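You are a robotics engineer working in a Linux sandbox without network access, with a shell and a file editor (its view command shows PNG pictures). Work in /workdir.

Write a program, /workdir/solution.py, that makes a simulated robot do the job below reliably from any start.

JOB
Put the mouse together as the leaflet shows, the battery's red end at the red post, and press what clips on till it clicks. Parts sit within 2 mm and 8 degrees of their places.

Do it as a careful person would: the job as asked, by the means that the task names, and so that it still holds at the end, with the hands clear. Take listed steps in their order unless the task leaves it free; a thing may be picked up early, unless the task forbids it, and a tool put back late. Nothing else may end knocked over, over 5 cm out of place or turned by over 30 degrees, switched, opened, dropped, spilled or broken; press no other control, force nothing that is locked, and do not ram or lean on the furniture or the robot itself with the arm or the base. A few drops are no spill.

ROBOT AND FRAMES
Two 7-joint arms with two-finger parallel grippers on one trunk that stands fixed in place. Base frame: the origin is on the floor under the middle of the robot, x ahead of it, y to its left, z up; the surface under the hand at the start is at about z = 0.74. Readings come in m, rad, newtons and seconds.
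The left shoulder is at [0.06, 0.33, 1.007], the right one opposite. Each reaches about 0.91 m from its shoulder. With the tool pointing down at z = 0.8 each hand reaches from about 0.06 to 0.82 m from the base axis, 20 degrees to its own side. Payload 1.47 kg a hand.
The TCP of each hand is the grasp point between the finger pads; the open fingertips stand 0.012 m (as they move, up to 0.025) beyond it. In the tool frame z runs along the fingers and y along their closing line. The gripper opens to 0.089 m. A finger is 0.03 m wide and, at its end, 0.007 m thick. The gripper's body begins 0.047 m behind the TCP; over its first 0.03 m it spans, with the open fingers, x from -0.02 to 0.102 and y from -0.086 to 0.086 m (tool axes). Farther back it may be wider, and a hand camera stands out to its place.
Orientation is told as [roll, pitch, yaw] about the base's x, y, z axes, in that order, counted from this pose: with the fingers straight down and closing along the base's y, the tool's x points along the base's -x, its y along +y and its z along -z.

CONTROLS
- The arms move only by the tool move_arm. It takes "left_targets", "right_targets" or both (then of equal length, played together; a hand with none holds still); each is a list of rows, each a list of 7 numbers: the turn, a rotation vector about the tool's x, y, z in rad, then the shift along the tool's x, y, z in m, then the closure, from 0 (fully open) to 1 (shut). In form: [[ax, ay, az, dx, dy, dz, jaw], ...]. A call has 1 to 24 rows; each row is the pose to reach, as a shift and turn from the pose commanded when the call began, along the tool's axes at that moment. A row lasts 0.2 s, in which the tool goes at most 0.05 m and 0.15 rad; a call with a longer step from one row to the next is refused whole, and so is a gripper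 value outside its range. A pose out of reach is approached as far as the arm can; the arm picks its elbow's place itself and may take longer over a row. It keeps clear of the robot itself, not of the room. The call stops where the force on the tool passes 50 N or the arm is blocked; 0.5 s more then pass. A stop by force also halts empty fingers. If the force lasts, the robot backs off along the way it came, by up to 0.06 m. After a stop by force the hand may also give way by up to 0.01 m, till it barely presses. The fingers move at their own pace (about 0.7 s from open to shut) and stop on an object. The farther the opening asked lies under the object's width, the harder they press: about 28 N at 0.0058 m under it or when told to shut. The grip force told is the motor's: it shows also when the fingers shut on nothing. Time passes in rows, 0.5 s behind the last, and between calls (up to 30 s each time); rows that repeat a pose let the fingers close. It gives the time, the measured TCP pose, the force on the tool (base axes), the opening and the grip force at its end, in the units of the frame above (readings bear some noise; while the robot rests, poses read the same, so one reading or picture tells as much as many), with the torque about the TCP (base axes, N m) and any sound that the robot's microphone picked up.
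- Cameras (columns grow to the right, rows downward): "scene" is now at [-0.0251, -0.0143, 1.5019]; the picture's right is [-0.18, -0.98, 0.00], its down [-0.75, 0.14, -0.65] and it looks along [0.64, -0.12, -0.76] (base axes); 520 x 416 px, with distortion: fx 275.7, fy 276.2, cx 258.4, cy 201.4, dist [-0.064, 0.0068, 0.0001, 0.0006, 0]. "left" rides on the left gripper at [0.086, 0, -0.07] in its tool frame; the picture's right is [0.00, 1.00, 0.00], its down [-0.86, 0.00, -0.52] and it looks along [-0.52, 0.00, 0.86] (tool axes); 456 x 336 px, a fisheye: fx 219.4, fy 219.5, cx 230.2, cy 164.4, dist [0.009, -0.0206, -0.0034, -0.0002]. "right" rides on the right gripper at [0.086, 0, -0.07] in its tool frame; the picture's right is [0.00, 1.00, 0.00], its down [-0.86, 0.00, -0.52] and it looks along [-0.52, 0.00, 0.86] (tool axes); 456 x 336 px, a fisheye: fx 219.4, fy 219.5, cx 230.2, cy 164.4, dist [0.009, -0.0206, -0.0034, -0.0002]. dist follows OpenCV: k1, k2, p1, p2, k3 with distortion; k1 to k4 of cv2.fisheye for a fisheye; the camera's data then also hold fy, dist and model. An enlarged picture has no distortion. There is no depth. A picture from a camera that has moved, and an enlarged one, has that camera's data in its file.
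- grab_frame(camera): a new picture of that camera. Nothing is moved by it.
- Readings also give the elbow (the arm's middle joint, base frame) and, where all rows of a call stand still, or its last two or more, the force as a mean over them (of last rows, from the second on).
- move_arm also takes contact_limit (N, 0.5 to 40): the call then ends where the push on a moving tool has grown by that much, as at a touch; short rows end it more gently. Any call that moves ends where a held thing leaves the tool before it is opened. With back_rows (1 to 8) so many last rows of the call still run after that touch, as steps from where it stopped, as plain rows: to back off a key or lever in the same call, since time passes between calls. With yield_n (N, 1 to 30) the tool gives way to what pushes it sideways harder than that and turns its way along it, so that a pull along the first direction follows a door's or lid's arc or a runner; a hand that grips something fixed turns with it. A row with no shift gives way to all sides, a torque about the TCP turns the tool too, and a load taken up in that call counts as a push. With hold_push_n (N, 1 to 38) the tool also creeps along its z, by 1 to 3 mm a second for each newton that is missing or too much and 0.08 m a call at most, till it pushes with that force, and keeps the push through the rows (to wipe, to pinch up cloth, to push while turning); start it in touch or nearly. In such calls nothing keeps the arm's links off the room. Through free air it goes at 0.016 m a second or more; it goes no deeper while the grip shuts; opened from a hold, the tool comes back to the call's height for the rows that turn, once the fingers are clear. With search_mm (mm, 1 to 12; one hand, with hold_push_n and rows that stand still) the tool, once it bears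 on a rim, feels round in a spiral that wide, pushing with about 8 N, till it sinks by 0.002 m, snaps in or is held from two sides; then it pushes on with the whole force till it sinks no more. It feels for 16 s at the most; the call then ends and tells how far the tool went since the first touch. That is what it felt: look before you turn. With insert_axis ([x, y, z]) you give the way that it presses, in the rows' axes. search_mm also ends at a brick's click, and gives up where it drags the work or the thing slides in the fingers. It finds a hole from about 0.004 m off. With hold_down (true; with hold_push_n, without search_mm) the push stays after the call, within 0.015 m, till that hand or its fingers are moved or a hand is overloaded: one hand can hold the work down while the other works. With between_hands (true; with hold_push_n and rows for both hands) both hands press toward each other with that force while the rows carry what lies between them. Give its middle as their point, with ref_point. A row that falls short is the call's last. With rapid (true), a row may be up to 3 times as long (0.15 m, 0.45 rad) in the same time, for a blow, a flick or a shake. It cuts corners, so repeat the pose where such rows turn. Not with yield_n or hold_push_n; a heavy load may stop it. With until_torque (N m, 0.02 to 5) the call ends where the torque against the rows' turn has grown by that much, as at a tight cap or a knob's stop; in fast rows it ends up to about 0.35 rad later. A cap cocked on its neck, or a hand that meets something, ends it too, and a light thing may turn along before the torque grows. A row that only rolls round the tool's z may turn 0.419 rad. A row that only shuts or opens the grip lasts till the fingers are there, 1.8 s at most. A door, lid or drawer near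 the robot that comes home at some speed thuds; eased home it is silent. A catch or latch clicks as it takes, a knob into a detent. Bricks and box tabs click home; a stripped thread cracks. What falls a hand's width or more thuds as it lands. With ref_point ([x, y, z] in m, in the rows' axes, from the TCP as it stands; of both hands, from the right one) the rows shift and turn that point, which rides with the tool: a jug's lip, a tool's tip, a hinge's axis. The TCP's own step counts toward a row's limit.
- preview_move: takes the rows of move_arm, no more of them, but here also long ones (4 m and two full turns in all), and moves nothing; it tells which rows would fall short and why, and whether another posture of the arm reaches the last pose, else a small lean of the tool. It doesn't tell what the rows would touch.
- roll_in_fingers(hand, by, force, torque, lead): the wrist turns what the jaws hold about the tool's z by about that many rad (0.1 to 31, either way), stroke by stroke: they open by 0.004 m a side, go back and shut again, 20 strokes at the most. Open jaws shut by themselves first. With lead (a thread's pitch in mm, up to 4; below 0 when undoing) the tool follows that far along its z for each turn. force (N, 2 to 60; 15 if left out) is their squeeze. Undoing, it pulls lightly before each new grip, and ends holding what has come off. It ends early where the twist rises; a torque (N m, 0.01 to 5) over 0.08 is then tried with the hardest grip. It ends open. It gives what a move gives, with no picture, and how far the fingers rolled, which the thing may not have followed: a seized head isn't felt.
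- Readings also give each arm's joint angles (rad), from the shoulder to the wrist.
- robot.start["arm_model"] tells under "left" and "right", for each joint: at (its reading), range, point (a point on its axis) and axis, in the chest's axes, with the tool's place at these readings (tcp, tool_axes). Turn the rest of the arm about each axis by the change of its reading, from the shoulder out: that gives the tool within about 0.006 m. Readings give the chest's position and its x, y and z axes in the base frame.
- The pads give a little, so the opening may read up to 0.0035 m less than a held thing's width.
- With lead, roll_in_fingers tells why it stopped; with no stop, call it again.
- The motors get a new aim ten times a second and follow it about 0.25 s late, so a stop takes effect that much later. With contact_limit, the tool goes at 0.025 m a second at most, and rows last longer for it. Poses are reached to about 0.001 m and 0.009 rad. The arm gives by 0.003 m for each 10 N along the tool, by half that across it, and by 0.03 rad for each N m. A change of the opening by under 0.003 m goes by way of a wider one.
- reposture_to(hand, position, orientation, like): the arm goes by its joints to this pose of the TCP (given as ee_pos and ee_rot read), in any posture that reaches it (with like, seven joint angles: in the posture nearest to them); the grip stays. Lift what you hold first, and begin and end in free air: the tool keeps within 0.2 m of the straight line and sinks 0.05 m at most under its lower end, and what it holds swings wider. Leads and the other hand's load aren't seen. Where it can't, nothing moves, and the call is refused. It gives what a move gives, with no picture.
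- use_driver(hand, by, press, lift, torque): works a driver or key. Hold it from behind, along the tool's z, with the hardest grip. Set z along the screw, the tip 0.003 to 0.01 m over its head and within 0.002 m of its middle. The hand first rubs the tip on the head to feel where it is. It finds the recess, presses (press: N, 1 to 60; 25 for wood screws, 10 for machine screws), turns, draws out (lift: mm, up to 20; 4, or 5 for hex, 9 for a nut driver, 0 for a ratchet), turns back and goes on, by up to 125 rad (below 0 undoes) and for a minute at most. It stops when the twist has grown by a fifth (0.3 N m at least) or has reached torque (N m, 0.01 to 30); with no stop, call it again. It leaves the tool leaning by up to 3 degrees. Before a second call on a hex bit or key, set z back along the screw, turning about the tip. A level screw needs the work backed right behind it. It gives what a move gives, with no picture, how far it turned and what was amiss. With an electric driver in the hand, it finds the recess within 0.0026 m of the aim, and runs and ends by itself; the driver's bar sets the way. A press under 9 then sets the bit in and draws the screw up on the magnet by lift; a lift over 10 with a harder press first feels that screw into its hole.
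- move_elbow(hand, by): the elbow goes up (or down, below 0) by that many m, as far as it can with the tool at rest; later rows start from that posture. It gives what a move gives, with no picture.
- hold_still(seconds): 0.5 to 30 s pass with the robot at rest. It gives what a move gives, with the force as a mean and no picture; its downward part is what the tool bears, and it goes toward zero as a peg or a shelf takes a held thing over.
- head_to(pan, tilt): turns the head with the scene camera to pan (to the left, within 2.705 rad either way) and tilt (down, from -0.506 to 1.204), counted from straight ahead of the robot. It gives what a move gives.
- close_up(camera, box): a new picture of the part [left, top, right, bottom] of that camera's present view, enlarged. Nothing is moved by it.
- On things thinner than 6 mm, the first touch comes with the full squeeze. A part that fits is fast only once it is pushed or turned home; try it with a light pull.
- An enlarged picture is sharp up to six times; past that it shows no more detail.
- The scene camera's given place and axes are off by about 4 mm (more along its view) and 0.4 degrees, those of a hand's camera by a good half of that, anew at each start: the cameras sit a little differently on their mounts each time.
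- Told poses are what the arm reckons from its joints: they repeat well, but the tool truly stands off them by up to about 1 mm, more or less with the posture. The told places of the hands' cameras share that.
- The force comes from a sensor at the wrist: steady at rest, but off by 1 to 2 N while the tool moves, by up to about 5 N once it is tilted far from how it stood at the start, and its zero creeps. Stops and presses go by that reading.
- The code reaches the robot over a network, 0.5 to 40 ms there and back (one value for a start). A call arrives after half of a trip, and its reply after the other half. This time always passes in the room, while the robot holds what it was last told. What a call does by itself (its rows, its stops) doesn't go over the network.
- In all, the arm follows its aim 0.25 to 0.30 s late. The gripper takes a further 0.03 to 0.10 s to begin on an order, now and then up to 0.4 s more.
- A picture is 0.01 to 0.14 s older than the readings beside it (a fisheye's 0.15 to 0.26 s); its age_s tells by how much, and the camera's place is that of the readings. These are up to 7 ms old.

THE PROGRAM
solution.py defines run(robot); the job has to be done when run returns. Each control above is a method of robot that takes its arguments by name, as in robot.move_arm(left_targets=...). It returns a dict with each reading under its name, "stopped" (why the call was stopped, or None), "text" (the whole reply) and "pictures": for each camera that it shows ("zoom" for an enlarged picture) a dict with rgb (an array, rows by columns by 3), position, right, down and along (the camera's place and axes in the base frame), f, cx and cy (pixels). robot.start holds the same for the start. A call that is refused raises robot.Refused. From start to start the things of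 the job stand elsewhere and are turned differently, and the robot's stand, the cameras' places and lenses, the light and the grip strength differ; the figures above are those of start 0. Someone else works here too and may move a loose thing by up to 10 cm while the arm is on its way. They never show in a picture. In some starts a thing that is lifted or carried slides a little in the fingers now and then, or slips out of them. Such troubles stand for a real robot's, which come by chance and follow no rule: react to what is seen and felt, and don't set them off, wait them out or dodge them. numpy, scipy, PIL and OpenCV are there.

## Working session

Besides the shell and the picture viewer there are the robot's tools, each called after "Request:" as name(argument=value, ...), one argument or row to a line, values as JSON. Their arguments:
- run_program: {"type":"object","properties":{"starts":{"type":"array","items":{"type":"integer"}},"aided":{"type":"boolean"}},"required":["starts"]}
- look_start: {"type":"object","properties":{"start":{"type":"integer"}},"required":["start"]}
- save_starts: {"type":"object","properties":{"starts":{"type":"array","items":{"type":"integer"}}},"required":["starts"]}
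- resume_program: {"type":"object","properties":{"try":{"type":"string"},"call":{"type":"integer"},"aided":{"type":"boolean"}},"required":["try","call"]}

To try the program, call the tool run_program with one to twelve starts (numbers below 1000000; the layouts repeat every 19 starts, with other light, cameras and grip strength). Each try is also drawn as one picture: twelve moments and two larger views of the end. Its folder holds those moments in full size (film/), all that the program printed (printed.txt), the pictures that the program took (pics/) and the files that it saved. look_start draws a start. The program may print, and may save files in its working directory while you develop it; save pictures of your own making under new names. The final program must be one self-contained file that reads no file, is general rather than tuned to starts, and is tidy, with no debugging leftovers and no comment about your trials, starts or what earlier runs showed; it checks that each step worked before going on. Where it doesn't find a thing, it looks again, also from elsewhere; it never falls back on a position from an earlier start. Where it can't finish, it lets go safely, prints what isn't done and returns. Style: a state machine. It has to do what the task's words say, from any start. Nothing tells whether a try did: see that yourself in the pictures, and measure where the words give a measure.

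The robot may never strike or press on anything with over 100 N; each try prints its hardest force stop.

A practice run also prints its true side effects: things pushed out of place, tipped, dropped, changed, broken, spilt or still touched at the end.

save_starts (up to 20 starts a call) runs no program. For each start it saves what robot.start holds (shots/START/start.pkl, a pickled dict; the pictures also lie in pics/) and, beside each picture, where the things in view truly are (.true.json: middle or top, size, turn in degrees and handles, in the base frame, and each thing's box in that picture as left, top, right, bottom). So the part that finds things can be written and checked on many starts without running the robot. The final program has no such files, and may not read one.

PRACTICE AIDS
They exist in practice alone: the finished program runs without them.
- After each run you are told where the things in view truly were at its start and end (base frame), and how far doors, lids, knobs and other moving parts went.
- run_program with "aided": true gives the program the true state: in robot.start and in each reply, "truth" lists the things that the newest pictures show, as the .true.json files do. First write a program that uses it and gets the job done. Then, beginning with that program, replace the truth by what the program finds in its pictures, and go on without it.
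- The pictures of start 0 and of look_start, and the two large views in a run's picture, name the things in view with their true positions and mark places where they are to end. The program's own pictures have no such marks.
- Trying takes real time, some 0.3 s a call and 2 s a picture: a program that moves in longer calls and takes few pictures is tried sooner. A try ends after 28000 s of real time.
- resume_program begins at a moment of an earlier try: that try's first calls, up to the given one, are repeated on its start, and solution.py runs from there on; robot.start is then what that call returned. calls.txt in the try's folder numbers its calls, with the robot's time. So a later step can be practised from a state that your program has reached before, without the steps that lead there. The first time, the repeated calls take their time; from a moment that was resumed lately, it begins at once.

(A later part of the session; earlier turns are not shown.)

```bash
cd /workdir && cat src/i_job.py dev/wrap.py dev/t7.py dev/go.sh dev/lib.py dev/ov.py
```

```text
# ---------------------------------------------------------------- the job

class Step:
    """One part to go in.

    The seat is given in the frame of the base, or of the part that it goes on.  The part starts into its seat at the
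    entry height, and it may be let go up to the drop above it.  The spot on the base is where fingers can press it.
    """

    def __init__(self, kind, seat, entry, spot, drop=0., on=None, clips=False):
        self.part, self.seat, self.entry, self.spot, self.drop, self.on, self.clips = Thing(kind), seat, entry, spot, drop, on, clips

    def support(self, world):
        return self.on.part if self.on else world.base

    def place(self, world):
        return self.support(world).pose @ self.seat

    def site(self, world):
        seat = self.place(world)
        arrivals = [(moved(seat, lift * EZ), 0.35 * lift) for lift in np.arange(0, self.drop + 0.1)]
        return Site(arrivals, (), seat, self.support(world), self.entry)


def leaflet_steps():
    across = turn(EZ, 90 * DEG)
    lens = Step(LENS, shift(17, 0, 4), 5, shift(24))
    board = Step(CIRCUIT_BOARD, shift(29.1, 0, 9), 10, shift(39.1) @ across)
    return [Step(RECEIVER, shift(-29, 14, 4), 5, shift(-29, 18)),
            Step(BATTERY, shift(-21.5, 0, 11), 12, shift(-21.5), drop=5, clips=True),
            *(Step(WEIGHT, shift(-5, side * 17, 12.5), 5, shift(-5, side * 20)) for side in (1, -1)), lens, board,
            *(Step(SWITCH, shift(3.95, side * 13.03, 1.6), 3, shift(36, side * 16.5), on=board, clips=True) for side in (1, -1)),
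            Step(WHEEL, shift(10, 0, 13), 5, shift(39.1), drop=1, on=board),
            Step(BUTTON, shift(0, 0, 6.6), 7, shift(10), on=lens, clips=True),
            *(Step(cover, shift(z=4), 8.5, shift(21.6, side * 27.4) @ across, drop=5, clips=True)
              for cover, side in ((PINK_COVER, 1), (GREY_COVER, -1))),
            Step(PALM_SHELL, shift(z=4), 5, shift(-18) @ across, clips=True)]


class Assembly:
    """The state machine: each state is a method that returns the next state."""

    TRIES = 10

    def __init__(self, robot):
        self.rig = Rig(robot)
        self.pilot = Pilot(self.rig)
        self.eyes = Eyes(self.rig, self.pilot)
        self.scout, self.hands = Scout(self.rig, self.pilot, self.eyes), Hands(self.rig, self.pilot, self.eyes)
        self.steps, self.done = leaflet_steps(), 0
        self.world = self.planner = self.part = self.site = self.transfer = self.target = None
        self.tally, self.clicks = collections.Counter(), 0

    @property
    def step(self):
        return self.steps[self.done]

    def run(self, state=None):
        state = state or self.get_ready
        while state:
            try:
                state = state()
            except Failure as failure:
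                print(f'{state.__name__}: {failure}')
                self.tally['failures'] += 1
                state = self.recover if self.tally['failures'] < self.TRIES else self.give_up

    def nearest_arm(self, point):
        return min(self.rig.arms, key=lambda arm: np.linalg.norm(point - arm.shoulder) - 40 * (arm is self.pilot.out))

    def get_ready(self):
        self.pilot.start()
        view = self.scout.find_station()
        self.world = self.scout.world
        self.world.parts, self.planner = [step.part for step in self.steps], Planner(self.world, self.rig.arms)
        self.scout.survey(self.world.parts, view)
        return self.calibrate

    def calibrate(self):
        for arm in sorted(self.rig.arms, key=lambda arm: np.linalg.norm(self.world.base.middle - arm.shoulder)):
            if arm not in self.eyes.calibrated:
                self.eyes.calibrate(arm)
        return self.next_step

    def next_step(self):
        self.tally.clear()
        if self.done == len(self.steps):
            return self.finish
        self.part = self.step.part
        return self.locate

    def find(self):
        self.pilot.park()
        self.scout.survey([self.part], self.scout.overview(self.world.station, ROAM))
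        if self.part.pose is None:
            raise Failure(f'the {self.part.kind.name} is not to be seen')
        return self.locate

    def locate(self):
        part = self.part
        if part.pose is None:
            return self.find
        if not self.scout.locate(part, self.nearest_arm(part.middle)):
            part.pose = None
            raise Failure(f'the {part.kind.name} is not where it was thought to be')
        for other in self.world.neighbours(part, 35):
            if not self.scout.locate(other, self.nearest_arm(other.middle)):
                other.pose = None
        return self.plan

    def plan(self):
        part = self.part
        self.site = self.step.site(self.world)
        transfers = self.planner.transfers(part, [self.site])
        if not transfers:
            raise Failure(f'no way is found to take the {part.kind.name} to its seat')
        transfers = [transfer for transfer in transfers if transfer.cost < transfers[0].cost + 3]
        self.transfer = transfers[self.tally['failures'] % len(transfers)]
        self.target, self.clicks = self.transfer.target, self.rig.clicks
        return self.take

    def take(self):
        self.hands.take(self.part, self.transfer)
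        self.tally['looks'] = 0
        return self.carry

    def carry(self):
        self.tally['looks'] += 1
        self.target = self.hands.carry(self.target, self.transfer.site)
        return self.place

    def place(self):
        arm, site = self.transfer.arm, self.transfer.site
        lift = self.transfer.target[2, 3] - site.rest[2, 3]
        left = self.hands.lower(self.target, lift, site.entry)
        if not self.hands.holding:
            raise Failure(f'the {self.part.kind.name} has slipped out of the fingers')
        if left > 1.6 and left + lift > site.entry - 1.5:
            if self.tally['looks'] > 2:
                raise Failure(f'the {self.part.kind.name} stays {left:.1f} mm above its place')
            arm.go(moved(arm.aim, 10 * EZ), stride=4)
            return self.carry
        if site is self.site and self.step.clips and lift < 0.5 and self.rig.clicks == self.clicks:
            self.hands.push(arm, arm.pose[2, 3] - left - 0.5, (6, 10))
        self.hands.release(self.transfer.gaps[1])
        return self.check if site is self.site else self.locate

    def check(self):
        step, part = self.step, self.part
        seat = step.place(self.world)
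        if not self.scout.inspect(part, seat, self.nearest_arm(part.middle)):
            raise Failure(f'the {part.kind.name} is not seen in its seat')
        offset, angle = part.middle - apply(seat, part.kind.mesh.centre), part.kind.apart(part.pose, seat)[1]
        clicked = not step.clips or self.rig.clicks > self.clicks or self.tally['presses'] > 1
        if clicked and np.linalg.norm(offset) < 1.4 and angle < 6 * DEG:
            part.pose, part.seated = seat, True
            self.done += 1
            return self.next_step
        if np.linalg.norm(offset[:2]) < 3 and offset[2] < step.entry + 1 and angle < 15 * DEG and self.tally['presses'] < 3:
            return self.press
        raise Failure(f'the {part.kind.name} does not sit in its seat')

    def press(self):
        step = self.step
        self.tally['presses'] += 1
        self.hands.press(step.part, step.place(self.world), self.world.base.pose @ step.spot, (4, 8, 14, 22) if step.clips else (6,))
        return self.check

    def recover(self):
        if self.planner is None:
            return self.get_ready
        if len(self.eyes.calibrated) < 2:
            return self.calibrate
        return None

    def give_up(self):
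        return None

    def finish(self):
        self.pilot.park()
        print('The mouse is put together.')


# ---- dev only
import pickle, time, traceback
np.set_printoptions(suppress=True, precision=2, linewidth=200)
LOG = []
T0 = time.time()
def pack(v): return dict(jpg=cv2.imencode('.jpg', np.clip(v.rgb * .8, 0, 255).astype('u1'), [1, 96, cv2.IMWRITE_JPEG_SAMPLING_FACTOR, cv2.IMWRITE_JPEG_SAMPLING_FACTOR_444])[1], focal=v.focal, centre=v.centre, pose=v.pose.copy(), fingers=[p for _, p in v.screens])
def wstate(w): return None if w is None else dict(station=w.station, leaflet=w.leaflet, base=w.base.pose, parts=[(p.kind.name, p.pose) for p in w.parts])
import builtins
NOTES = open('notes.txt', 'w')
def note(*a): builtins.print('[%4.0f]' % (time.time() - T0), *a, flush=True, file=NOTES)
def print(*a): note('!!!', *a); CTX['said'] = CTX.get('said', []) + [' '.join(map(str, a))]
CTX = dict(tag='', calls=0)
def _patch():
    hv, sv, call = Eyes.hand_view, Eyes.scene_view, Rig.call
    def hand_view(self, arm, point, half):
        v = hv(self, arm, point, half)
        LOG.append(dict(tag=CTX['tag'], call=CTX['calls'], side=arm.side, tool=arm.pose, opening=arm.opening, point=point, world=wstate(self.pilot.world), truth=self.rig.readings.get('truth'), **pack(v))); return v
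    def scene_view(self, boxes):
        v = sv(self, boxes); LOG.append(dict(tag='scene', call=CTX['calls'], world=wstate(self.pilot.world), truth=self.rig.readings.get('truth'), **pack(v))); return v
    def call2(self, control, **a):
        r = call(self, control, **a); CTX['calls'] += 1
        if r.get('heard') or 'heard' in r['text']: note('   call', CTX['calls'], 'heard', repr(r.get('heard')))
        if r['stopped'] and 'changed by as much' not in r['stopped']: note('   call', CTX['calls'], 'stopped:', r['stopped'])
        return r
    Eyes.hand_view, Eyes.scene_view, Rig.call = hand_view, scene_view, call2
_patch()
def save_log(): pickle.dump(LOG, open('log.pkl', 'wb'))
def local(w, pose):
    q = inverse(w.station) @ pose
    return '%s e%s' % (q[:3, 3], np.round(Rotation.from_matrix(q[:3, :3]).as_euler('xyz') / DEG, 1))
KIND = {k.name: k for k in list(globals().values()) if isinstance(k, Kind)}
SNAPS = {}
def snapshot(m, state):
    if m.world is None or m.hands.load: return
    SNAPS[CTX['calls']] = dict(state=state, world=wstate(m.world), done=m.done, arms=[(a.mount, a.bias, a.aim, a.jaw) for a in m.rig.arms],
        out=m.pilot.out and m.pilot.out.side, gains=dict(m.eyes.gains), fix=m.eyes.scene_fix, cal=[a.side for a in m.eyes.calibrated])
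def resumed(robot, run, call):
    s = int(run.split('start')[1]); now = dict(robot.start); first = pickle.load(open(f'/workdir/shots/{s % 19}/start.pkl', 'rb'))
    D = pickle.load(open(f'/workdir/runs/{run}/snaps.pkl', 'rb')); S = D[call]; CTX['calls'] = call; SNAPS.update({k: v for k, v in D.items() if k == 'start' or k < call})
    class R:
        start = {**D['start'], **{k: v for k, v in now.items() if k not in ('pictures', 'chest position', 'chest axes', 'arm_model')}}
        def __getattr__(self, n): return getattr(robot, n)
    m = Assembly(R()); w = World(S['world']['station'], S['world']['leaflet']); w.parts = [x.part for x in m.steps]
    w.base.pose = S['world']['base']
    for i, (p, (_, q)) in enumerate(zip(w.parts, S['world']['parts'])): p.pose = q; p.seated = i < S['done']
    for a, v in zip(m.rig.arms, S['arms']): a.mount, a.bias, a.aim, a.jaw = v
    m.world = m.scout.world = m.pilot.world = w; m.planner = Planner(w, m.rig.arms); m.done = S['done']; side = {a.side: a for a in m.rig.arms}
    m.pilot.out = side.get(S['out']); m.eyes.gains, m.eyes.scene_fix, m.eyes.calibrated = S['gains'], S['fix'], [side[x] for x in S['cal']]
    m.part = m.step.part
    return m, getattr(m, S['state'])
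def say(t, m):
    a, b = t.source @ t.held, t.target @ t.held
    return '%s>%s c%.1f w%.1f lean %.0f/%.0f gaps %s lift %.0f' % (t.arm.side[0], 'SEAT' if t.site.entry else ('rim' if t.site.support else 'mat') + str(np.round(-t.target[2, :3], 1)), t.cost, t.width, np.arccos(min(1, -a[2, 2])) / DEG, np.arccos(min(1, -b[2, 2])) / DEG, t.gaps, t.target[2, 3] - t.site.rest[2, 3])
def nearest(arm):
    m = CTX['m']; w = m.world; load = m.hands.load; out = []; boxes = np.concatenate([finger_boxes(arm.opening, arm.opening), hand_boxes(arm.opening)]); S = inverse(w.station)
    best = (99, '', None, 0)
    for t in w.things():
        if np.linalg.norm(t.middle - arm.pose[:3, 3]) > 150 or (t is m.part and not load): continue
        P = apply(t.pose, t.kind.cloud); q = apply(inverse(arm.pose), P)
        for i, (lo, hi) in enumerate(boxes):
            e = np.maximum(lo - q, q - hi); d = np.linalg.norm(np.maximum(e, 0), axis=1) + np.minimum(e.max(1), 0)
            if d.min() < best[0]: best = (d.min(), t.kind.name, apply(S, P[d.argmin()]), i)
    c = apply(arm.pose, finger_corners(arm.opening)); out.append('floor %.1f' % (c[:, 2] - w.floor(c)).min())
    if best[0] < 3: out.append('finger %.1f %s %s box%d' % (best[0], best[1], np.round(best[2], 1), best[3]))
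    return ' '.join(out)
def _patch2():
    def state(name):
        f = getattr(Assembly, name)
        @functools.wraps(f)
        def g(m):
            CTX['tag'] = '%d %s' % (m.done, name); n = len(LOG); c = CTX['calls']
            if name in ('next_step', 'locate', 'find', 'recover', 'check'): snapshot(m, name)
            if name == 'next_step': note('=== step', m.done, m.step.part.kind.name if m.done < 13 else '', 'call', c); save_log()
            if name == 'next_step' and m.done >= CTX.get('stop', 99): return None
            if name == 'next_step' and CTX.get('all'): return locate_all(m)
            nxt = f(m)
            if name == 'plan' and m.transfer: note('  plan', say(m.transfer, m))
            if name == 'calibrate':
                for a in m.rig.arms: d = inverse(MOUNT) @ a.mount; note('cal', a.side, d[:3, 3], rotvec(d) / DEG, a.bias, m.world.station[:3, 3], rotvec(m.world.station) / DEG)
            return nxt
        setattr(Assembly, name, g)
    for name in ('get_ready', 'calibrate', 'next_step', 'find', 'locate', 'plan', 'take', 'carry', 'place', 'check', 'press', 'recover', 'give_up', 'finish'):
        if hasattr(Assembly, name): state(name)
    sight, run, locate, inspect, refined = Hands.sight, Arm.run, Scout.locate, Scout.inspect, World.refined
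    def refined2(*a):
        g = refined(*a); CTX['best'][len(a[2])] = max(CTX['best'].get(len(a[2]), -9), round(float(g.score), 1)); return g
    def looked(f):
        def g(self, p, *a):
            n = len(LOG); CTX['best'] = {}; ok = f(self, p, *a); w = self.world
            if f is locate: note('  located' if ok else '  NOT located', p.kind.name, CTX['best'], local(w, p.pose), 'gap %.2f' % w.gap_under(p.kind, p.pose))
            else: q = p.kind.nearest(p.pose, a[0]); R = w.station[:3, :3]; note('  inspected' if ok else '  NOT inspected', CTX['best'], (p.middle - apply(a[0], p.kind.mesh.centre)) @ R, rotvec(q @ inverse(a[0])) @ R / DEG)
            for l in LOG[n:]: l['fit'] = (p.kind.name, p.pose)
            return ok
        return g
    CTX['best'] = {}; World.refined, Scout.locate, Scout.inspect = staticmethod(refined2), looked(locate), looked(inspect)
    def sight2(self, arm, thing, pose, *a, **k):
        g = sight(self, arm, thing, pose, *a, **k); c = thing.kind.mesh.centre; w = self.pilot.world
        R = arm.pose[:3, :3] if self.load and thing is self.load.part else w.station[:3, :3]
        note('    sight', CTX['tag'], thing.kind.name, 'score %.1f' % g.score, 'shift', (apply(g.pose, c) - apply(pose, c)) @ R, 'turn', rotvec(g.pose @ inverse(pose)) @ R / DEG, 'open %.1f' % arm.opening)
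        LOG[-1]['fit'] = (thing.kind.name, g.pose); LOG[-1]['prior'] = pose; return g
    def run2(self, poses, *a, **k):
        r = run(self, poses, *a, **k)
        if 'contact_limit' in k:
            R = CTX['m'].world.station[:3, :3]; note('      touch' if r else '      free ', CTX['calls'], 'miss', (self.pose[:3, 3] - poses[-1][:3, 3]) @ R, 'F', self.force @ R, k['contact_limit'], nearest(self))
        return r
    Hands.sight, Arm.run = sight2, run2
_patch2()
def save_log():
    pickle.dump(LOG, open('log.pkl', 'wb')); pickle.dump(SNAPS, open('snaps.pkl', 'wb'))
def locate_all(m):
    for i, p in sorted(enumerate(m.world.parts), key=lambda e: e[1].middle[1] if e[1].pose is not None else 0):
        if p.kind in ON_STANDS: continue
        CTX['tag'] = '%d all' % i; was = p.pose
        try:
            if p.pose is None: note('UNSEEN', p.kind.name); continue
            if m.scout.locate(p, m.nearest_arm(p.middle)):
                d, a = p.kind.apart(p.pose, was)
                if d > 4 or a > 0.4: note('     survey was off by %.1f mm %.0f deg' % (d, a / DEG))
        except Failure as f: note('FAIL', p.kind.name, f)
    m.pilot.park(); snapshot(m, 'next_step'); note('snapshot', CTX['calls'])
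def run(robot):
    try:
        if RESUME: m, state = resumed(robot, *RESUME)
        else: m, state = Assembly(robot), None; SNAPS['start'] = dict(robot.start)
        CTX['m'] = m; m.run(state)
        LOG.append(dict(tag='end', world=wstate(m.world)))
    except Exception: traceback.print_exc(file=NOTES); builtins.print(traceback.format_exc()[-400:])
    builtins.print(len(CTX.get('said', [])), CTX.get('said', [''])[-1])
    save_log(); note('end, cpu %.0f' % time.process_time())
RESUME = None
# offline planner check on located poses:  t7.py STARTS(comma) [steps]
exec(open('/workdir/dev/t5.py').read().split("if __name__")[0])
def say(t,w,goal):
    a,b=t.source@t.held,t.target@t.held; d=-t.target[2,:3]
    return '%s>%s c%.0f w%.0f %.0f/%.0f g%s,%s^%.0f'%(t.arm.side[0],'S' if t.site is goal else ('rim' if t.site.support else 'mat')+('' if d[2]<-.99 else str(np.round(d,1)).replace(' ','')),t.cost,t.width,np.arccos(min(1,-a[2,2]))/DEG,np.arccos(min(1,-b[2,2]))/DEG,*t.gaps,t.target[2,3]-t.site.rest[2,3])
def runof(s): return '018_start0' if s==0 else '02%d_start%d'%(4 if s<10 else 5,s)
def load(s):
    S=loadlog(runof(s))[-1]['world']; w=World(S['station'],S['leaflet']); steps=leaflet_steps(); w.parts=[x.part for x in steps]
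    for p,(_,q) in zip(w.parts,S['parts']): p.pose=q
    return w,steps,Planner(w,Rig(FakeRobot(s)).arms)
def upto(s,k):
    w,steps,pl=load(s)
    for step in steps[:k]: step.part.pose=step.place(w); step.part.seated=True
    return w,steps[k],pl
if __name__=='__main__':
  only=[int(a) for a in sys.argv[2:]]
  for s in map(int,sys.argv[1].split(',')):
    w,steps,pl=load(s)
    for i,step in enumerate(steps):
        t0=time.time(); out=[]; goal=step.site(w)
        for n in range(5 if not only or i in only else 0):
            ts=pl.transfers(step.part,[goal])
            if not ts: out.append('NO PLAN'); break
            out.append(say(ts[0],w,goal)); step.part.pose=ts[0].site.rest
            if ts[0].site is goal: break
        step.part.pose=goal.rest; step.part.seated=True
        if out: print(s,i,step.part.kind.name[:6].ljust(6),'%.0fs'%(time.time()-t0),' | '.join(out),flush=True)
#!/bin/bash
# usage: dev/go.sh ["python statements"]  -> solution.py with the dev wrapper
cd /workdir; (cat src/*.py dev/wrap.py; echo "$1") > solution.py; python -m py_compile solution.py && echo built
import glob,pickle,time,sys
for f in sorted(glob.glob('/workdir/src/*.py')): exec(compile(open(f).read(),f,'exec'))
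np.set_printoptions(suppress=True,precision=2,linewidth=200)
def loadlog(run): return pickle.load(open(glob.glob(f'/workdir/runs/{run}')[0]+'/log.pkl','rb'))
def told(p): return frame(Rotation.from_matrix(np.array([p['right'],p['down'],p['along']]).T).as_matrix(),np.array(p['position'])*1000)
def balanced(rgb):
    m=mat_pixels(rgb); return (rgb*(MAT_COLOUR/np.median(rgb[m],axis=0)) if m.mean()>.03 else rgb*1.).astype('f4')
def mosaic(P):
    f=min(p['f'] for p in P)
    lo=np.min([(-p['cx']*f/p['f'],-p['cy']*f/p['f']) for p in P],0); hi=np.max([((p['rgb'].shape[1]-p['cx'])*f/p['f'],(p['rgb'].shape[0]-p['cy'])*f/p['f']) for p in P],0)
    W,H=(hi-lo).astype(int); im=np.zeros((H,W,3),'u1')
    for p in P:
        k=f/p['f']; cv2.warpAffine(p['rgb'],np.array([[k,0,-lo[0]-k*p['cx']],[0,k,-lo[1]-k*p['cy']]]),(W,H),im,cv2.INTER_CUBIC,cv2.BORDER_TRANSPARENT)
    return View(balanced(im),f,-lo,told(P[0]))
def draw(view,items,scale=1,colour=(0,255,255)):
    im=cv2.resize(np.clip(view.rgb,0,255).astype('u1'),None,fx=scale,fy=scale,interpolation=cv2.INTER_CUBIC)
    for mesh,pose in items:
        pts=apply(pose,mesh.outline(apply(inverse(pose),view.eye),3/scale/view.focal)[0])
        for u in ((view.pixels(pts)+.5)*scale-.5).round().astype(int):
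            if 0<=u[0]<im.shape[1] and 0<=u[1]<im.shape[0]: im[u[1],u[0]]=colour
    return im
def show(ims,cols=1,out='/workdir/pics/m.png'):
    h=max(i.shape[0] for i in ims); w=max(i.shape[1] for i in ims); ims=[np.pad(i,((0,h-i.shape[0]),(0,w-i.shape[1]),(0,0))) for i in ims]
    while len(ims)%cols: ims.append(ims[0]*0)
    cv2.imwrite(out,np.vstack([np.hstack(ims[i:i+cols]) for i in range(0,len(ims),cols)])[...,::-1])
KIND={k.name:k for k in list(globals().values()) if isinstance(k,Kind)}
def unpack(l): return View((cv2.imdecode(l['jpg'],1)/.8).astype('f4'),l['focal'],l['centre'],l['pose'].copy(),[(FINGER,p) for p in l['fingers']])
def restore(s):
    w=World(s['station'],s['leaflet']); w.base.pose=s['base']; w.parts=[Thing(KIND[n],p) for n,p in s['parts']]; return w
def label(im,t): cv2.putText(im,t,(3,14),0,.45,(255,255,0),1); return im
# usage: ov.py RUN cols size [tag substrings or indices]
exec(open('/workdir/dev/lib.py').read())
L=loadlog(sys.argv[1]); cols=int(sys.argv[2]); size=int(sys.argv[3]); ims=[]; args=[a for a in sys.argv[4:] if a!='raw']
for i,l in enumerate(L):
    if 'jpg' not in l or not any((a.isdigit() and int(a)==i) or (not a.isdigit() and (' '+l['tag']).find(' '+a)>=0) for a in args): continue
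    v=unpack(l)
    if 'fit' in l: items=[(KIND[l['fit'][0]].mesh,l['fit'][1])]
    else:
        w=restore(l.get('after') or next((m for m in L[i:] if m['tag']!=l['tag']),l)['world']); items=[(t.kind.mesh,t.pose) for t in w.things() if v.within(v.pixels(t.middle),-50)]
    ims.append(label(draw(v,[] if 'raw' in sys.argv else items,size/v.rgb.shape[1]),'%d %s'%(i,l['tag'])))
show(ims,cols)
```

```bash
cd /workdir && cat src/f_looking.py
```

```text
# ---------------------------------------------------------------- getting about and looking

CRUISE = 110.  # height of the TCP over the mat between two places
PARKING = (370., 400., 1000.)
SHARPEST = 1316.  # focal length beyond which an enlarged picture of a hand camera shows no more


class Pilot:
    """Moves the hands through free air, one at a time."""

    def __init__(self, rig):
        self.rig, self.world, self.out = rig, None, None

    def parking(self, arm):
        return arm.posed(np.multiply(PARKING, (1, arm.sign, 1)), np.zeros(3), -0.6 * arm.sign)

    def start(self):
        """Opens the hands and takes the arms aside, into their natural postures."""
        for arm in self.rig.arms:
            arm.jaw = FULL_OPENING
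            arm.go(*arm.way(arm.aim, self.parking(arm), arm.spin))
            self.straighten(arm)

    def straighten(self, arm):
        natural = arm.solve(arm.aim)[0][0]
        if np.abs(natural - arm.reading('joint angles')).max() > 0.25:
            self.rig.call('reposture_to', hand=arm.side, position=arm.reading('ee_pos').tolist(),
                          orientation=arm.reading('ee_rot').tolist(), like=natural.tolist())
            arm.aim = arm.pose

    def park(self):
        if self.out:
            self.travel(self.out, self.parking(self.out))
            self.straighten(self.out)
            self.out = None

    def route(self, arm, start, goal, opening, load=()):
        """Poses from one place in free air to another that keep the hand and its load clear of everything, or None."""
        points = self.world.obstacles(self.world.station[:3, 3], far=900)

        def room(pose):
            return self.world.room(pose, np.array([*arm.boxes(pose, opening), *load]), points)

        def lifted(pose, height, back):
            rise = max(self.world.station[2, 3] + height - pose[2, 3], 0)
            return arm.within_reach(moved(pose, rise * EZ + back * unit((arm.shoulder - pose[:3, 3]) * [1, 1, 0])))

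        ends = [(pose[:3, 3], room(pose)) for pose in (start, goal)]
        for height, back in ((None, 0), (CRUISE - 30, 0), (CRUISE, 0), (CRUISE, 70), (CRUISE + 50, 0), (CRUISE + 50, 140)):
            stops = [start, goal] if height is None else [
                start, lifted(start, height, 0), lifted(start, height, back), lifted(goal, height, back), lifted(goal, height, 0), goal]
            poses = [pose for a, b in zip(stops, stops[1:]) if np.abs(a - b).max() > 1e-6 for pose in arm.way(a, b)]
            poses = [arm.within_reach(pose, 4) for pose in poses[:-1]] + [goal]
            checked = [*poses, *(blend(a, b, 0.5) for a, b in zip([start, *poses], poses))]
            if all(room(pose) > min(20, *(0.6 * free - 1 + 0.1 * np.linalg.norm(pose[:3, 3] - place) for place, free in ends))
                   for pose in checked) and arm.solve(poses)[1].mean() > 0.85:
                return poses
        return None

    def travel(self, arm, goal, load=(), rest=0):
        if self.out is not arm:
            self.park()
        self.out = arm
        poses = self.route(arm, arm.aim, goal, max(arm.jaw, arm.opening), load)
        if poses is None:
            raise Failure(f'no clear way for the {arm.side} hand')
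        arm.go(*poses, rest=rest)


class Eyes:
    """Takes the pictures."""

    def __init__(self, rig, pilot):
        self.rig, self.pilot, self.gains = rig, pilot, {}
        self.scene_fix, self.calibrated = np.eye(4), []

    def enlarged(self, camera, box):
        return self.rig.call('close_up', camera=camera, box=[float(edge) for edge in box])['pictures']['zoom']

    def balanced(self, camera, rgb):
        mat = mat_pixels(rgb)
        if mat.mean() > 0.08:
            self.gains[camera] = MAT_COLOUR / np.median(rgb[mat], axis=0)
        return (rgb * self.gains.get(camera, 1.)).astype('f4')

    def scene_view(self, boxes):
        """One view made of enlarged pictures of the head's camera."""
        pictures = [self.enlarged('scene', box) for box in boxes]
        focal = min(picture['f'] for picture in pictures)
        spans = [((np.array([[0, 0], p['rgb'].shape[1::-1]]) - [p['cx'], p['cy']]) * focal / p['f']) for p in pictures]
        low, high = np.min(spans, (0, 1)), np.max(spans, (0, 1))
        rgb = np.zeros((*(high - low).astype(int)[::-1], 3), 'u1')
        for picture, span in zip(pictures, spans):
            mapping = np.c_[np.eye(2) * focal / picture['f'], span[0] - low]
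            cv2.warpAffine(picture['rgb'], mapping, rgb.shape[1::-1], rgb, cv2.INTER_CUBIC, cv2.BORDER_TRANSPARENT)
        return View(self.balanced('scene', rgb), focal, -low, self.scene_fix @ camera_pose(pictures[0]))

    def head_to(self, pan, tilt):
        self.rig.call('head_to', pan=float(pan), tilt=float(tilt))
        self.rig.call('hold_still', seconds=1.)

    def hand_view(self, arm, point, half):
        """An enlarged picture from a hand at rest, of so many millimetres to each side of a point."""
        camera, lens = arm.pose @ arm.mount, arm.lens
        seen = apply(inverse(camera), point)
        angle = np.arctan2(np.linalg.norm(seen[:2]), seen[2])
        bent = angle * (1 + sum(k * angle ** (2 * n + 2) for n, k in enumerate(lens['dist'])))
        size = np.array(lens['rgb'].shape[1::-1])
        reach = np.clip(lens['f'] * np.arctan2(half, np.linalg.norm(seen)), size[0] / 2 * lens['f'] / SHARPEST, 150)
        pixel = np.clip([lens['cx'], lens['cy']] + lens['f'] * bent * unit(seen[:2]), reach, size - reach)
        picture = self.enlarged(arm.side, [*(pixel - reach), *(pixel + reach)])
        return View(self.balanced(arm.side, picture['rgb']), picture['f'], (picture['cx'], picture['cy']), camera,
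                    [(FINGER, pose) for pose in finger_poses(arm.pose, arm.opening)])

    def viewpoints(self, arm, target, points, but, distance):
        """Poses from which a hand sees a target, each with the share of the points that are in plain view."""
        world, poses = self.pilot.world, []
        outward = np.cross(unit((target - arm.shoulder) * [1, 1, 0]), EZ)
        for heading, lean, aside in itertools.product(np.arange(12) * 30 * DEG, (0, 17, 34), (0, -20)):
            axes = tool_axes(arm.bearing(target) + heading + 15 * DEG, outward * lean * DEG)
            ray = axes @ rot(EY * -aside * DEG) @ MOUNT[:3, 2]
            if -ray[2] > np.cos(55 * DEG):
                poses.append(frame(axes, target - distance * ray - axes @ MOUNT[:3, 3]))
        obstacles, screens, found = world.obstacles(target), world.screens(but), []
        for pose, reached in zip(poses, arm.solve(poses)[1]):
            if reached and arm.slack(pose) > 8 and world.room(pose, arm.boxes(pose, FULL_OPENING), obstacles) > 15:
                fingers = [(FINGER, finger) for finger in finger_poses(pose, FULL_OPENING)]
                found.append((pose, visible(points, apply(pose, MOUNT[:3, 3]), screens + fingers).mean()))
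        return found

    def tour(self, arm, target, points, but, half, distance=175.):
        """Views of a target, one after the other, each from a direction as new as can be had."""
        options, rays = self.viewpoints(arm, target, points, but, distance), []

        def merit(option):
            pose, share = option
            ray, (lean, spin) = unit(target - apply(pose, MOUNT[:3, 3])), arm.attitude(pose)
            novelty = min([1.] + [np.arccos(min(ray @ other, 1)) for other in rays])
            return 3 * share + 3 * novelty - 2 * abs(ray[2] + 0.8) - np.linalg.norm(lean) - 0.15 * abs(spin - arm.spin)

        while options:
            pose = options.pop(int(np.argmax([merit(option) for option in options])))[0]
            arm.jaw = FULL_OPENING
            self.pilot.travel(arm, pose, rest=5)
            rays.append(unit(target - apply(pose, MOUNT[:3, 3])))
            yield self.hand_view(arm, target, half)

    def calibrate(self, arm):
        """Finds how a hand's camera sits, from views of the base and of its own fingers."""
        world = self.pilot.world
        tour = self.tour(arm, world.base.middle, apply(world.base.pose, BASE.sparse[::9]), world.base, 72)
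        views = list(itertools.islice(tour, 4))
        if len(views) < 3:
            raise Failure(f'the {arm.side} hand cannot see the base')
        sights = [(view, BASE.mesh, None) for view in views]
        for opening in (60, 24):
            self.pilot.travel(arm, arm.within_reach(moved(arm.aim, 20 * EZ)))
            arm.set_jaw(opening, rest=5)
            view = self.hand_view(arm, apply(arm.pose, (0, 0, tip_of(opening) - 10)), opening / 2 + 14)
            sights += [(view, FINGER, finger) for finger in finger_poses(arm.pose, arm.opening)]
        base, change = fit_mount(sights, world.base.pose, world.screens(world.base))
        arm.mount = arm.mount @ change
        if min(judge(BASE, base, [view]).score for view in views) < 0:
            arm.mount = MOUNT
            raise Failure(f'the {arm.side} camera does not show the base as expected')
        if self.calibrated:
            arm.bias = world.base.pose[:3, 3] - base[:3, 3]
            arm.aim = moved(arm.aim, arm.bias)
        else:
            level = frame(rot(turn_between(base[:3, 2], EZ)) @ base[:3, :3], base[:3, 3])
            self.scene_fix = level @ inverse(world.station) @ self.scene_fix
            world.correct(level @ inverse(world.station))
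        self.calibrated.append(arm)


class Scout:
    """Finds the station and the parts: roughly with the head's camera, then closely with a hand's."""

    ORDER = CIRCUIT_BOARD, WHEEL, PALM_SHELL, BATTERY, PINK_COVER, GREY_COVER, RECEIVER, LENS, WEIGHT, SWITCH, BUTTON

    def __init__(self, rig, pilot, eyes):
        self.rig, self.pilot, self.eyes, self.world = rig, pilot, eyes, None
        self.lens = rig.readings['pictures']['scene']

    def find_station(self):
        """Turns the head to the project board; the world as that shows it, and the view."""
        size = np.array(self.lens['rgb'].shape[1::-1])
        for pan, tilt in itertools.product((0, -0.5, 0.5), (0.87, 0.65)):
            self.eyes.head_to(pan, tilt)
            station = board_in(self.eyes.scene_view([(*0.15 * size, *0.85 * size)]))
            if station is not None:
                self.eyes.head_to(np.arctan2(station[1, 3], station[0, 3]), tilt)
                view = self.overview(station, 80)
                station = board_in(view)
                if station is not None:
                    self.world = self.pilot.world = World(station, leaflet_in(view, station))
                    return view
        raise Failure('the project board is not to be seen')

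    def overview(self, station, margin):
        """A sharp view of the mat and of so much of the table round it."""
        camera = self.eyes.scene_fix @ camera_pose(self.rig.call('grab_frame', camera='scene')['pictures']['scene'])
        corners = list(itertools.product((MAT[0] - margin, MAT[1] + margin), (MAT[2] - margin, MAT[3] + margin), [0]))
        seen = apply(inverse(camera) @ station, corners)
        size, tile = np.array(self.lens['rgb'].shape[1::-1]), self.lens['f'] * np.array([0.33, 0.264])
        pixels = np.clip([self.lens['cx'], self.lens['cy']] + self.lens['f'] * seen[:, :2] / seen[:, 2:], 0, size)
        low, high = pixels.min(0), pixels.max(0)
        lines = [np.linspace(a, b - t, int(np.ceil((b - a - t) / (0.88 * t))) + 1) for a, b, t in zip(low, high, tile)]
        return self.eyes.scene_view([(*corner, *(corner + tile)) for corner in itertools.product(*lines)])

    def survey(self, parts, view):
        """Gives each of the parts its likeliest pose in a view from the head."""
        world = self.world
        view.discount(PROJECT_BOARD.mesh, world.station)
        view.discount(LEAFLET, world.leaflet_pose)
        for part in parts:
            part.pose = None
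        for part in sorted(parts, key=lambda part: self.ORDER.index(part.kind)):
            kind, mask = part.kind, world.open_ground(view, part)
            if kind in ON_STANDS and not part.absent:
                part.pose = world.station @ ON_STANDS[kind]
                continue
            for spot in part.absent:
                cv2.circle(mask, view.pixels(spot).astype(int), int(kind.mesh.radius * view.scale(spot)), 0, -1)
            pixels = hot_spots(kind, view, view.scale(world.station[:3, 3]), mask, 8)
            guesses = world.search(part, [view], pixels, 1.5)
            part.pose = guesses[0].pose if guesses else None

    def locate(self, part, arm):
        """Looks at a part from near by, and from several sides; whether it was where it was thought to be."""
        world, kind, middle = self.world, part.kind, part.middle
        views, guesses = [], [Guess(part.pose, 0.)]
        tour = self.eyes.tour(arm, middle, apply(part.pose, kind.sparse[::5]), part, kind.mesh.radius + 22)
        for view in itertools.islice(tour, 4):
            view.discount(PROJECT_BOARD.mesh, world.station)
            views.insert(0, view)
            if len(views) > 1:
                mask = world.open_ground(view, part)
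                pixels = [view.pixels(middle), *hot_spots(kind, view, view.scale(middle), mask, 3)]
                guesses = world.search(part, views, pixels, 1.5, [guess.pose for guess in guesses[:3]])
                rival = max([guess.score for guess in guesses if not kind.alike(guess.pose, guesses[0].pose)], default=-9)
                if guesses[0].score > max(2.2 - 0.4 * len(views), rival + 1.2 - 0.3 * len(views)):
                    part.pose = world.rested(part, guesses[0].pose, views)
                    return True
                if guesses[0].score < 0.5 * len(views) - 1.5:
                    break
        part.absent.append(middle)
        return False

    def inspect(self, part, seat, arm):
        """Looks at a part that should be in its seat; whether it is seen there or a little above."""
        kind, screens, views = part.kind, self.world.screens(part), []
        poses = [part.pose] + [moved(seat, height * EZ) for height in (0, 2.5, 5)]
        tour = self.eyes.tour(arm, apply(seat, kind.mesh.centre), apply(seat, kind.sparse[::5]), part, kind.mesh.radius + 14)
        for view in itertools.islice(tour, 4):
            views.append(view)
            if len(views) > 1:
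                best = ranked(self.world.refined(kind, pose, views, screens) for pose in poses)[0]
                if best.score > 2.2 - 0.5 * len(views):
                    part.pose = best.pose
                    return True
        return False


def camera_pose(picture):
    axes = np.array([picture['right'], picture['down'], picture['along']]).T
    return frame(Rotation.from_matrix(axes).as_matrix(), 1000 * np.array(picture['position']))


def fit_mount(sights, base, screens):
    """The pose of the base and the change of a camera's mount that fit views of the base and of the fingers."""
    spreads = np.r_[20, 20, 20, 0.002, 0.002, 0.02, 4, 4, 4, 0.01, 0.01, 0.01, np.full(3 * len(sights), 0.15)]
    drift, mount = np.zeros(len(spreads)), np.eye(4)
    drift[12:] = np.ravel([slide(view, mesh, base, (), 14) if pose is None else slide(view, mesh, pose, view.screens, 4)
                           for view, mesh, pose in sights])
    for reach in (7, 6, 5, 4, 3, 3):
        found = []
        for k, (view, mesh, finger) in enumerate(sights):
            own = slice(12 + 3 * k, 15 + 3 * k)
            trace = view.trace(mesh, moved(base if finger is None else finger, drift[own]), screens if finger is None else (), reach)
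            if trace is None:
                continue
            rows = np.zeros((len(trace.points), len(spreads)))
            rows[:, own] = pull = view.sensitivity(trace)
            if finger is None:
                rows[:, :6] = np.c_[pull, np.cross(trace.points - base[:3, 3], pull)]
            rows[:, 6:12] = -np.c_[pull @ view.pose[:3, :3], np.cross(trace.points - view.eye, pull) @ view.pose[:3, :3]]
            found.append((rows, trace.offsets, trace.strengths * trace.shares))
        change = robust_step(*map(np.concatenate, zip(*found)), spreads, drift, 0.3 * reach)
        base, drift = moved(twisted(base, change[3:6], base[:3, 3]), change[:3]), drift + change
        step = frame(rot(change[9:12]), change[6:9])
        mount = mount @ step
        for view in {view for view, _, _ in sights}:
            view.pose = view.pose @ step
    return base, mount
```

```bash
cd /workdir && cat src/d_vision.py
```

```text
# ---------------------------------------------------------------- pictures

MAT_COLOUR = np.array([96., 125., 103.])
COARSE_RADIUS, COARSE_REACH = 20, 14

Trace = collections.namedtuple('Trace', 'points pixels normals offsets strengths shares')
Guess = collections.namedtuple('Guess', 'pose score')


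def mat_pixels(rgb):
    red, green, blue = rgb.astype('f4').transpose(2, 0, 1)
    return (green > 1.12 * red) & (green > 1.12 * blue) & (green < 1.55 * red) & (green > 30)


def blurred(image, sigma):
    return cv2.GaussianBlur(image, (0, 0), sigma)


def sampled(image, pixels):
    """The image's values at an array (rows by columns by 2) of pixels."""
    pixels = pixels.astype('f4')
    return cv2.remap(image, pixels[..., 0], pixels[..., 1], cv2.INTER_LINEAR, borderMode=cv2.BORDER_REPLICATE)


def sixteenths(directions):
    return np.round(np.arctan2(directions[:, 1], directions[:, 0]) * 8 / np.pi).astype(int) % 16


def credit(edge):
    """What a point of an outline adds to the score of a pose, by the strength of the edge there."""
    return 1 - 2 * np.exp(-edge / 0.4)


def fitting(inside, outside):
    """By how much the paint on its two sides strengthens or weakens a rim."""
    return 0.45 + inside * (1.05 - 0.55 * outside) - 0.2 * outside


def shares(pixels, normals):
    """Weights by which edges that run too close together in the picture count as one."""
    if len(pixels) < 2:
        return np.ones(len(pixels))
    a, b = cKDTree(pixels).query_pairs(3.5, output_type='ndarray').T
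    overlap = (1 - np.linalg.norm(pixels[a] - pixels[b], axis=1) / 4) * 1.5 * (normals[a] * normals[b]).sum(1) ** 2
    return 1 / (1 + np.bincount(np.r_[a, b], np.r_[overlap, overlap], len(pixels)))


def visible(points, eye, screens):
    """Which points lie behind none of the screens, given as (mesh, pose)."""
    shown, rays = np.ones(len(points), bool), unit(points - eye)
    for mesh, pose in screens:
        middle = apply(pose, mesh.centre) - eye
        near = shown & (middle @ middle - (rays @ middle) ** 2 < mesh.radius ** 2)
        if near.any():
            shown[near] = ~mesh.hides(apply(inverse(pose), points[near]), apply(inverse(pose), eye), 0.8)
    return shown


class View:
    """A picture without distortion, with the pose of its camera and what of the robot is in its way."""

    def __init__(self, rgb, focal, centre, pose, screens=()):
        self.rgb, self.focal, self.centre, self.pose, self.screens = rgb, focal, np.array(centre), pose, list(screens)
        self.colours = blurred(rgb, 0.8)
        self.image = 22 * np.sqrt(self.colours + 15)
        self.size = np.array(rgb.shape[1::-1])
        self.grain = 0.5 + 0.5 * np.median(np.linalg.norm(self.image[::4, 2::4] - self.image[::4, :-2:4], axis=2))
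        self.paints, self.telling = {}, np.ones(rgb.shape[:2], 'f4')

    @property
    def eye(self):
        return self.pose[:3, 3]

    def pixels(self, points):
        seen = (points - self.eye) @ self.pose[:3, :3]
        return self.centre + self.focal * seen[..., :2] / np.maximum(seen[..., 2:], 1)

    def on_level(self, pixels, height):
        """Where the rays through the pixels come to a height."""
        rays = ((pixels - self.centre) / self.focal) @ self.pose[:3, :2].T + self.pose[:3, 2]
        return self.eye + rays * (height - self.eye[2]) / np.minimum(rays[..., 2:], -1e-3)

    def scale(self, point):
        """Pixels to the millimetre at a point."""
        return self.focal / max((point - self.eye) @ self.pose[:3, 2], 1)

    def within(self, pixels, border=3):
        return ((pixels > border) & (pixels < self.size - 1 - border)).all(-1)

    def cropped(self, pixel, zoom, half):
        image = blurred(self.rgb, 0.4 / zoom) if zoom < 0.8 else self.rgb
        grid = (np.mgrid[:2 * half + 1, :2 * half + 1].T - half) / zoom + pixel
        crop = View(sampled(image, grid), self.focal * zoom, (self.centre - pixel) * zoom + half, self.pose)
        crop.telling = sampled(self.telling, grid)
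        return crop

    def discount(self, mesh, pose):
        """Marks the edges of a piece of furniture, which tell nothing of a part."""
        points = apply(pose, mesh.outline(apply(inverse(pose), self.eye), 2 / self.focal)[0])
        for point in points[self.within(self.pixels(points))]:
            cv2.circle(self.telling, np.round(self.pixels(point)).astype(int), int(3 + self.scale(point)), 0.3, -1)

    def paint(self, name):
        """How well each pixel matches a paint, from 0 to 1."""
        if name not in self.paints:
            red, green, blue = np.log(self.colours + 8).transpose(2, 0, 1)
            tones = red - green, blue - green, np.maximum(np.maximum(red, green), blue) - np.log(MAT_COLOUR[1] + 8)
            excess = sum((np.maximum(np.maximum(low - tone, tone - high), 0) / (0.02 + 0.15 * (high - low))) ** 2
                         for tone, (low, high) in zip(tones, PAINTS[name]))
            self.paints[name] = np.exp(-excess).astype('f4')
        return self.paints[name]

    def strength(self, gradient):
        """A gradient as the strength of an edge, from 0 to 1."""
        above = np.maximum(gradient - self.grain, 0)
        return above / (above + 5)

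    def gradients(self):
        """The squared gradient as a vector of twice its angle, in which the colours add up."""
        across, down = cv2.Sobel(self.image, -1, 1, 0) / 8, cv2.Sobel(self.image, -1, 0, 1) / 8
        return (across ** 2 - down ** 2).sum(2), 2 * (across * down).sum(2)

    def edge_maps(self):
        """The strength of the edges across each of eight directions."""
        straight, slanted = self.gradients()
        squares = (straight * np.cos(a) + slanted * np.sin(a) for a in np.arange(8) * np.pi / 4)
        return np.array([blurred(self.strength(np.sqrt(np.maximum(square, 0))), 1.1) for square in squares], 'f4')

    def project(self, pose, points, tangents):
        """Pixels of edge points, and the edges' normals in the picture (outward on a rim)."""
        pixels = self.pixels(apply(pose, points))
        along = unit(self.pixels(apply(pose, points + 0.01 * tangents)) - pixels)
        return pixels, np.c_[-along[:, 1], along[:, 0]]

    def shows(self, points, screens):
        return self.within(self.pixels(points)) & visible(points, self.eye, [*screens, *self.screens])

    def trace(self, mesh, pose, screens, reach, names=()):
        """Follows the mesh's visible edges in the picture, up to so many pixels to either side."""
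        points, tangents, paints = mesh.outline(apply(inverse(pose), self.eye), 4 / self.focal)
        shown = self.shows(apply(pose, points), screens)
        if not shown.any():
            return None
        pixels, normals = self.project(pose, points[shown], tangents[shown])
        steps = np.arange(-reach - 2, reach + 3)
        lines = pixels[:, None] + steps[:, None] * normals[:, None]
        profiles = np.mean([sampled(self.image, lines + k * normals[:, None, ::-1] * [-1, 1]) for k in (-1.5, 0, 1.5)], 0)
        slope = np.linalg.norm(profiles[:, 2:] - profiles[:, :-2], axis=2) / 2
        before, here, after = slope[:, :-2], slope[:, 1:-1], slope[:, 2:]
        peaks = (here >= before) & (here > after)
        offsets = steps[2:-2] + peaks * 0.5 * (before - after) / np.minimum(before - 2 * here + after, -1e-6)
        strengths, paints = peaks * self.strength(here), paints[shown]
        side = normals[:, None] * max(2.5, 0.6 * self.scale(apply(pose, mesh.centre)))
        for k, name in enumerate(names):
            factors = fitting(*(sampled(self.paint(name), lines[:, 2:-2] + way * side) for way in (-1, 1)))
            strengths[paints == k] *= factors[paints == k]
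        best = np.arange(len(pixels)), (strengths * np.exp(-2 * (offsets / reach) ** 2)).argmax(1)
        return Trace(apply(pose, points[shown]), pixels, normals, offsets[best], strengths[best],
                     shares(pixels, normals))

    def sensitivity(self, trace):
        """How far each edge point moves along its normal, in pixels, for each millimetre that it moves in space."""
        seen = (trace.points - self.eye) @ self.pose[:3, :3]
        inward = -(trace.normals * seen[:, :2]).sum(1) / seen[:, 2]
        return self.focal / seen[:, 2:] * np.c_[trace.normals, inward] @ self.pose[:3, :3].T


def slide(view, mesh, pose, screens, reach):
    """The shift across the line of sight, up to so many millimetres, that lays the mesh's edges best on the picture's."""
    middle = apply(pose, mesh.centre)
    zoom = min(1., 20 / reach / view.scale(middle))
    crop = view.cropped((view.size - 1) / 2, zoom, int(view.size.max() * zoom / 2))
    points, tangents, _ = mesh.outline(apply(inverse(pose), view.eye), 2 / crop.focal)
    shown = view.shows(apply(pose, points), screens)
    if not shown.any():
        return np.zeros(3)
    pixels, normals = crop.project(pose, points[shown], tangents[shown])
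    steps = int(reach * crop.scale(middle)) + 1
    maps = np.pad(crop.edge_maps(), ((0, 0), (steps + 1, steps + 1), (steps + 1, steps + 1)))
    windows = np.lib.stride_tricks.sliding_window_view(maps, (2 * steps + 1, 2 * steps + 1), (1, 2))
    x, y = np.round(pixels).astype(int).T + 1
    scores = np.tensordot(shares(2 * pixels, normals), windows[sixteenths(normals) % 8, y, x], 1)
    row, column = divmod(scores.argmax(), 2 * steps + 1)
    return view.pose[:3, :2] @ (np.array([column, row]) - steps) / crop.scale(middle)


def robust_step(rows, offsets, strengths, spreads, drift, width):
    """The change of the unknowns that explains most offsets; each unknown has a spread and has drifted already."""
    change, stiffness = np.zeros(len(spreads)), np.asarray(spreads, float) ** -2
    for widening in (3, 2, 1.4, 1, 1, 1):
        weights = strengths / (1 + ((offsets - rows @ change) / (width * widening)) ** 2) ** 2 / 4
        change = np.linalg.solve(rows.T @ (rows * weights[:, None]) + np.diag(stiffness),
                                 rows.T @ (weights * offsets) - stiffness * drift)
    return change


def fit(mesh, pose, views, play, reaches, screens=(), paints=(), axes=np.eye(3), wobble=0.1):
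    """Moves a pose until the mesh's edges lie on those of the pictures.

    The play tells how far it may shift along the axes and turn about them; each camera may be off by the wobble.
    """
    spreads = np.r_[play, np.full(3 * len(views), wobble)]
    drift = np.zeros(len(spreads))
    for reach in reaches:
        middle, found = apply(pose, mesh.centre), []
        for k, view in enumerate(views):
            own = slice(6 + 3 * k, 9 + 3 * k)
            trace = view.trace(mesh, moved(pose, drift[own]), screens, reach, paints)
            if trace is not None:
                rows = np.zeros((len(trace.points), len(spreads)))
                rows[:, own] = view.sensitivity(trace)
                rows[:, :6] = np.c_[rows[:, own] @ axes, np.cross(trace.points - middle, rows[:, own]) @ axes]
                found.append((rows, trace.offsets, trace.strengths * trace.shares))
        if not found:
            break
        change = robust_step(*map(np.concatenate, zip(*found)), spreads, drift, 0.3 * reach)
        pose, drift = moved(twisted(pose, axes @ change[3:6], middle), axes @ change[:3]), drift + change
    return pose


def judge(kind, pose, views, screens=()):
    """How well the pictures bear a pose out: 2 and more for a part in plain view, below 0 where it is not."""
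    score = 0.
    for view in views:
        trace = view.trace(kind.mesh, pose, screens, 3, kind.paints)
        if trace is None:
            continue
        scale = view.scale(apply(pose, kind.mesh.centre))
        edges = trace.strengths * np.exp(-0.5 * (trace.offsets / max(0.9, 0.25 * scale)) ** 2)
        edges *= sampled(view.telling, trace.pixels[None])[0]
        score += credit(edges) @ trace.shares * 4 / scale / kind.mesh.radius
        for point, normal, name in kind.marks:
            spot = apply(pose, [point])
            if (view.eye - spot[0]) @ pose[:3, :3] @ normal >= 0 and view.shows(spot, screens)[0]:
                score += 2 * sampled(view.paint(name), view.pixels(spot)[None])[0, 0] - 1
    return Guess(pose, score / len(views))


def attitudes(kind, downs):
    """The ways in which a part may be turned while one of these directions points down."""
    found = []
    for down in downs:
        level = rot(turn_between(down, -EZ))
        found += [rot(EZ * yaw * 12 * DEG) @ level for yaw in range(30 // kind.folds_about(down))]
    return found


def hot_spots(kind, view, scale, mask, count):
    """Pixels where a part's paint stands out or meets with edges of more than one direction."""
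    size = 0.45 * kind.mesh.radius * scale
    shrink = min(1., 3 / size)

    def soft(image, sigma=size):
        return blurred(cv2.resize(image * mask, None, fx=shrink, fy=shrink, interpolation=cv2.INTER_AREA), sigma * shrink)

    straight, slanted = view.gradients()
    square = np.hypot(straight, slanted) + 1e-6
    edges = view.strength(np.sqrt(square)) * view.telling
    corners = np.maximum(soft(edges) - np.hypot(soft(edges * straight / square), soft(edges * slanted / square)), 0)
    paint = np.max([view.paint(name) for name in kind.paints], 0)
    own = np.max([view.paint(name) for name in kind.paints if name != 'black'], 0)
    spots = []
    for heat in ((soft(own) - 0.7 * soft(own, 3 * size)) * corners ** 0.2, soft(paint) * corners ** 0.7):
        rows, columns = np.nonzero((heat == cv2.dilate(heat, np.ones((5, 5)))) & (heat > 0.005))
        order = np.argsort(-heat[rows, columns])[:count]
        spots += [spot for spot in (np.c_[columns, rows][order] + 0.5) / shrink - 0.5
                  if all(np.linalg.norm(spot - other) > 0.6 * size for other in spots)]
    return spots


def match(kind, view, pixel, floor, turns):
    """Slides the part's outline over the picture round a pixel: (score, attitude, pixel of its middle), best first."""
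    mesh = kind.mesh
    zoom = COARSE_RADIUS / mesh.radius / view.scale(view.on_level(pixel, floor + mesh.radius / 2))
    half = 2 * COARSE_RADIUS + COARSE_REACH
    crop = view.cropped(pixel, zoom, half)
    edges = np.tile(1.15 * crop.edge_maps() * crop.telling, (2, 1, 1))
    grid = np.mgrid[:2 * half + 1, :2 * half + 1].T
    sides = [2.5 * np.array([np.cos(a), np.sin(a)]) for a in np.arange(16) * np.pi / 8]
    rims = [edges * [fitting(sampled(paint, grid - side), sampled(paint, grid + side)) for side in sides]
            for paint in map(crop.paint, kind.paints)]
    width = 2 * COARSE_REACH + 1
    windows = np.lib.stride_tricks.sliding_window_view(credit(np.array([edges, *rims])), (width, width), (2, 3))
    found = []
    for attitude in turns:
        middle = view.on_level(pixel, floor - ((mesh.hull - mesh.centre) @ attitude[2]).min())
        pose = frame(attitude, middle - attitude @ mesh.centre)
        points, tangents, paints = mesh.sketch((view.eye - pose[:3, 3]) @ attitude)
        pixels, normals = crop.project(pose, points, tangents)
        x, y = np.clip(np.round(pixels).astype(int) - COARSE_REACH, 0, 2 * (half - COARSE_REACH)).T
        scores = np.tensordot(shares(2 * pixels, normals), windows[(paints + 1) % (len(rims) + 1), sixteenths(normals), y, x], 1)
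        row, column = divmod(scores.argmax(), width)
        found.append((scores[row, column] / 10, attitude, pixel + (np.array([column, row]) - COARSE_REACH) / zoom))
    return sorted(found, key=lambda entry: -entry[0])
```

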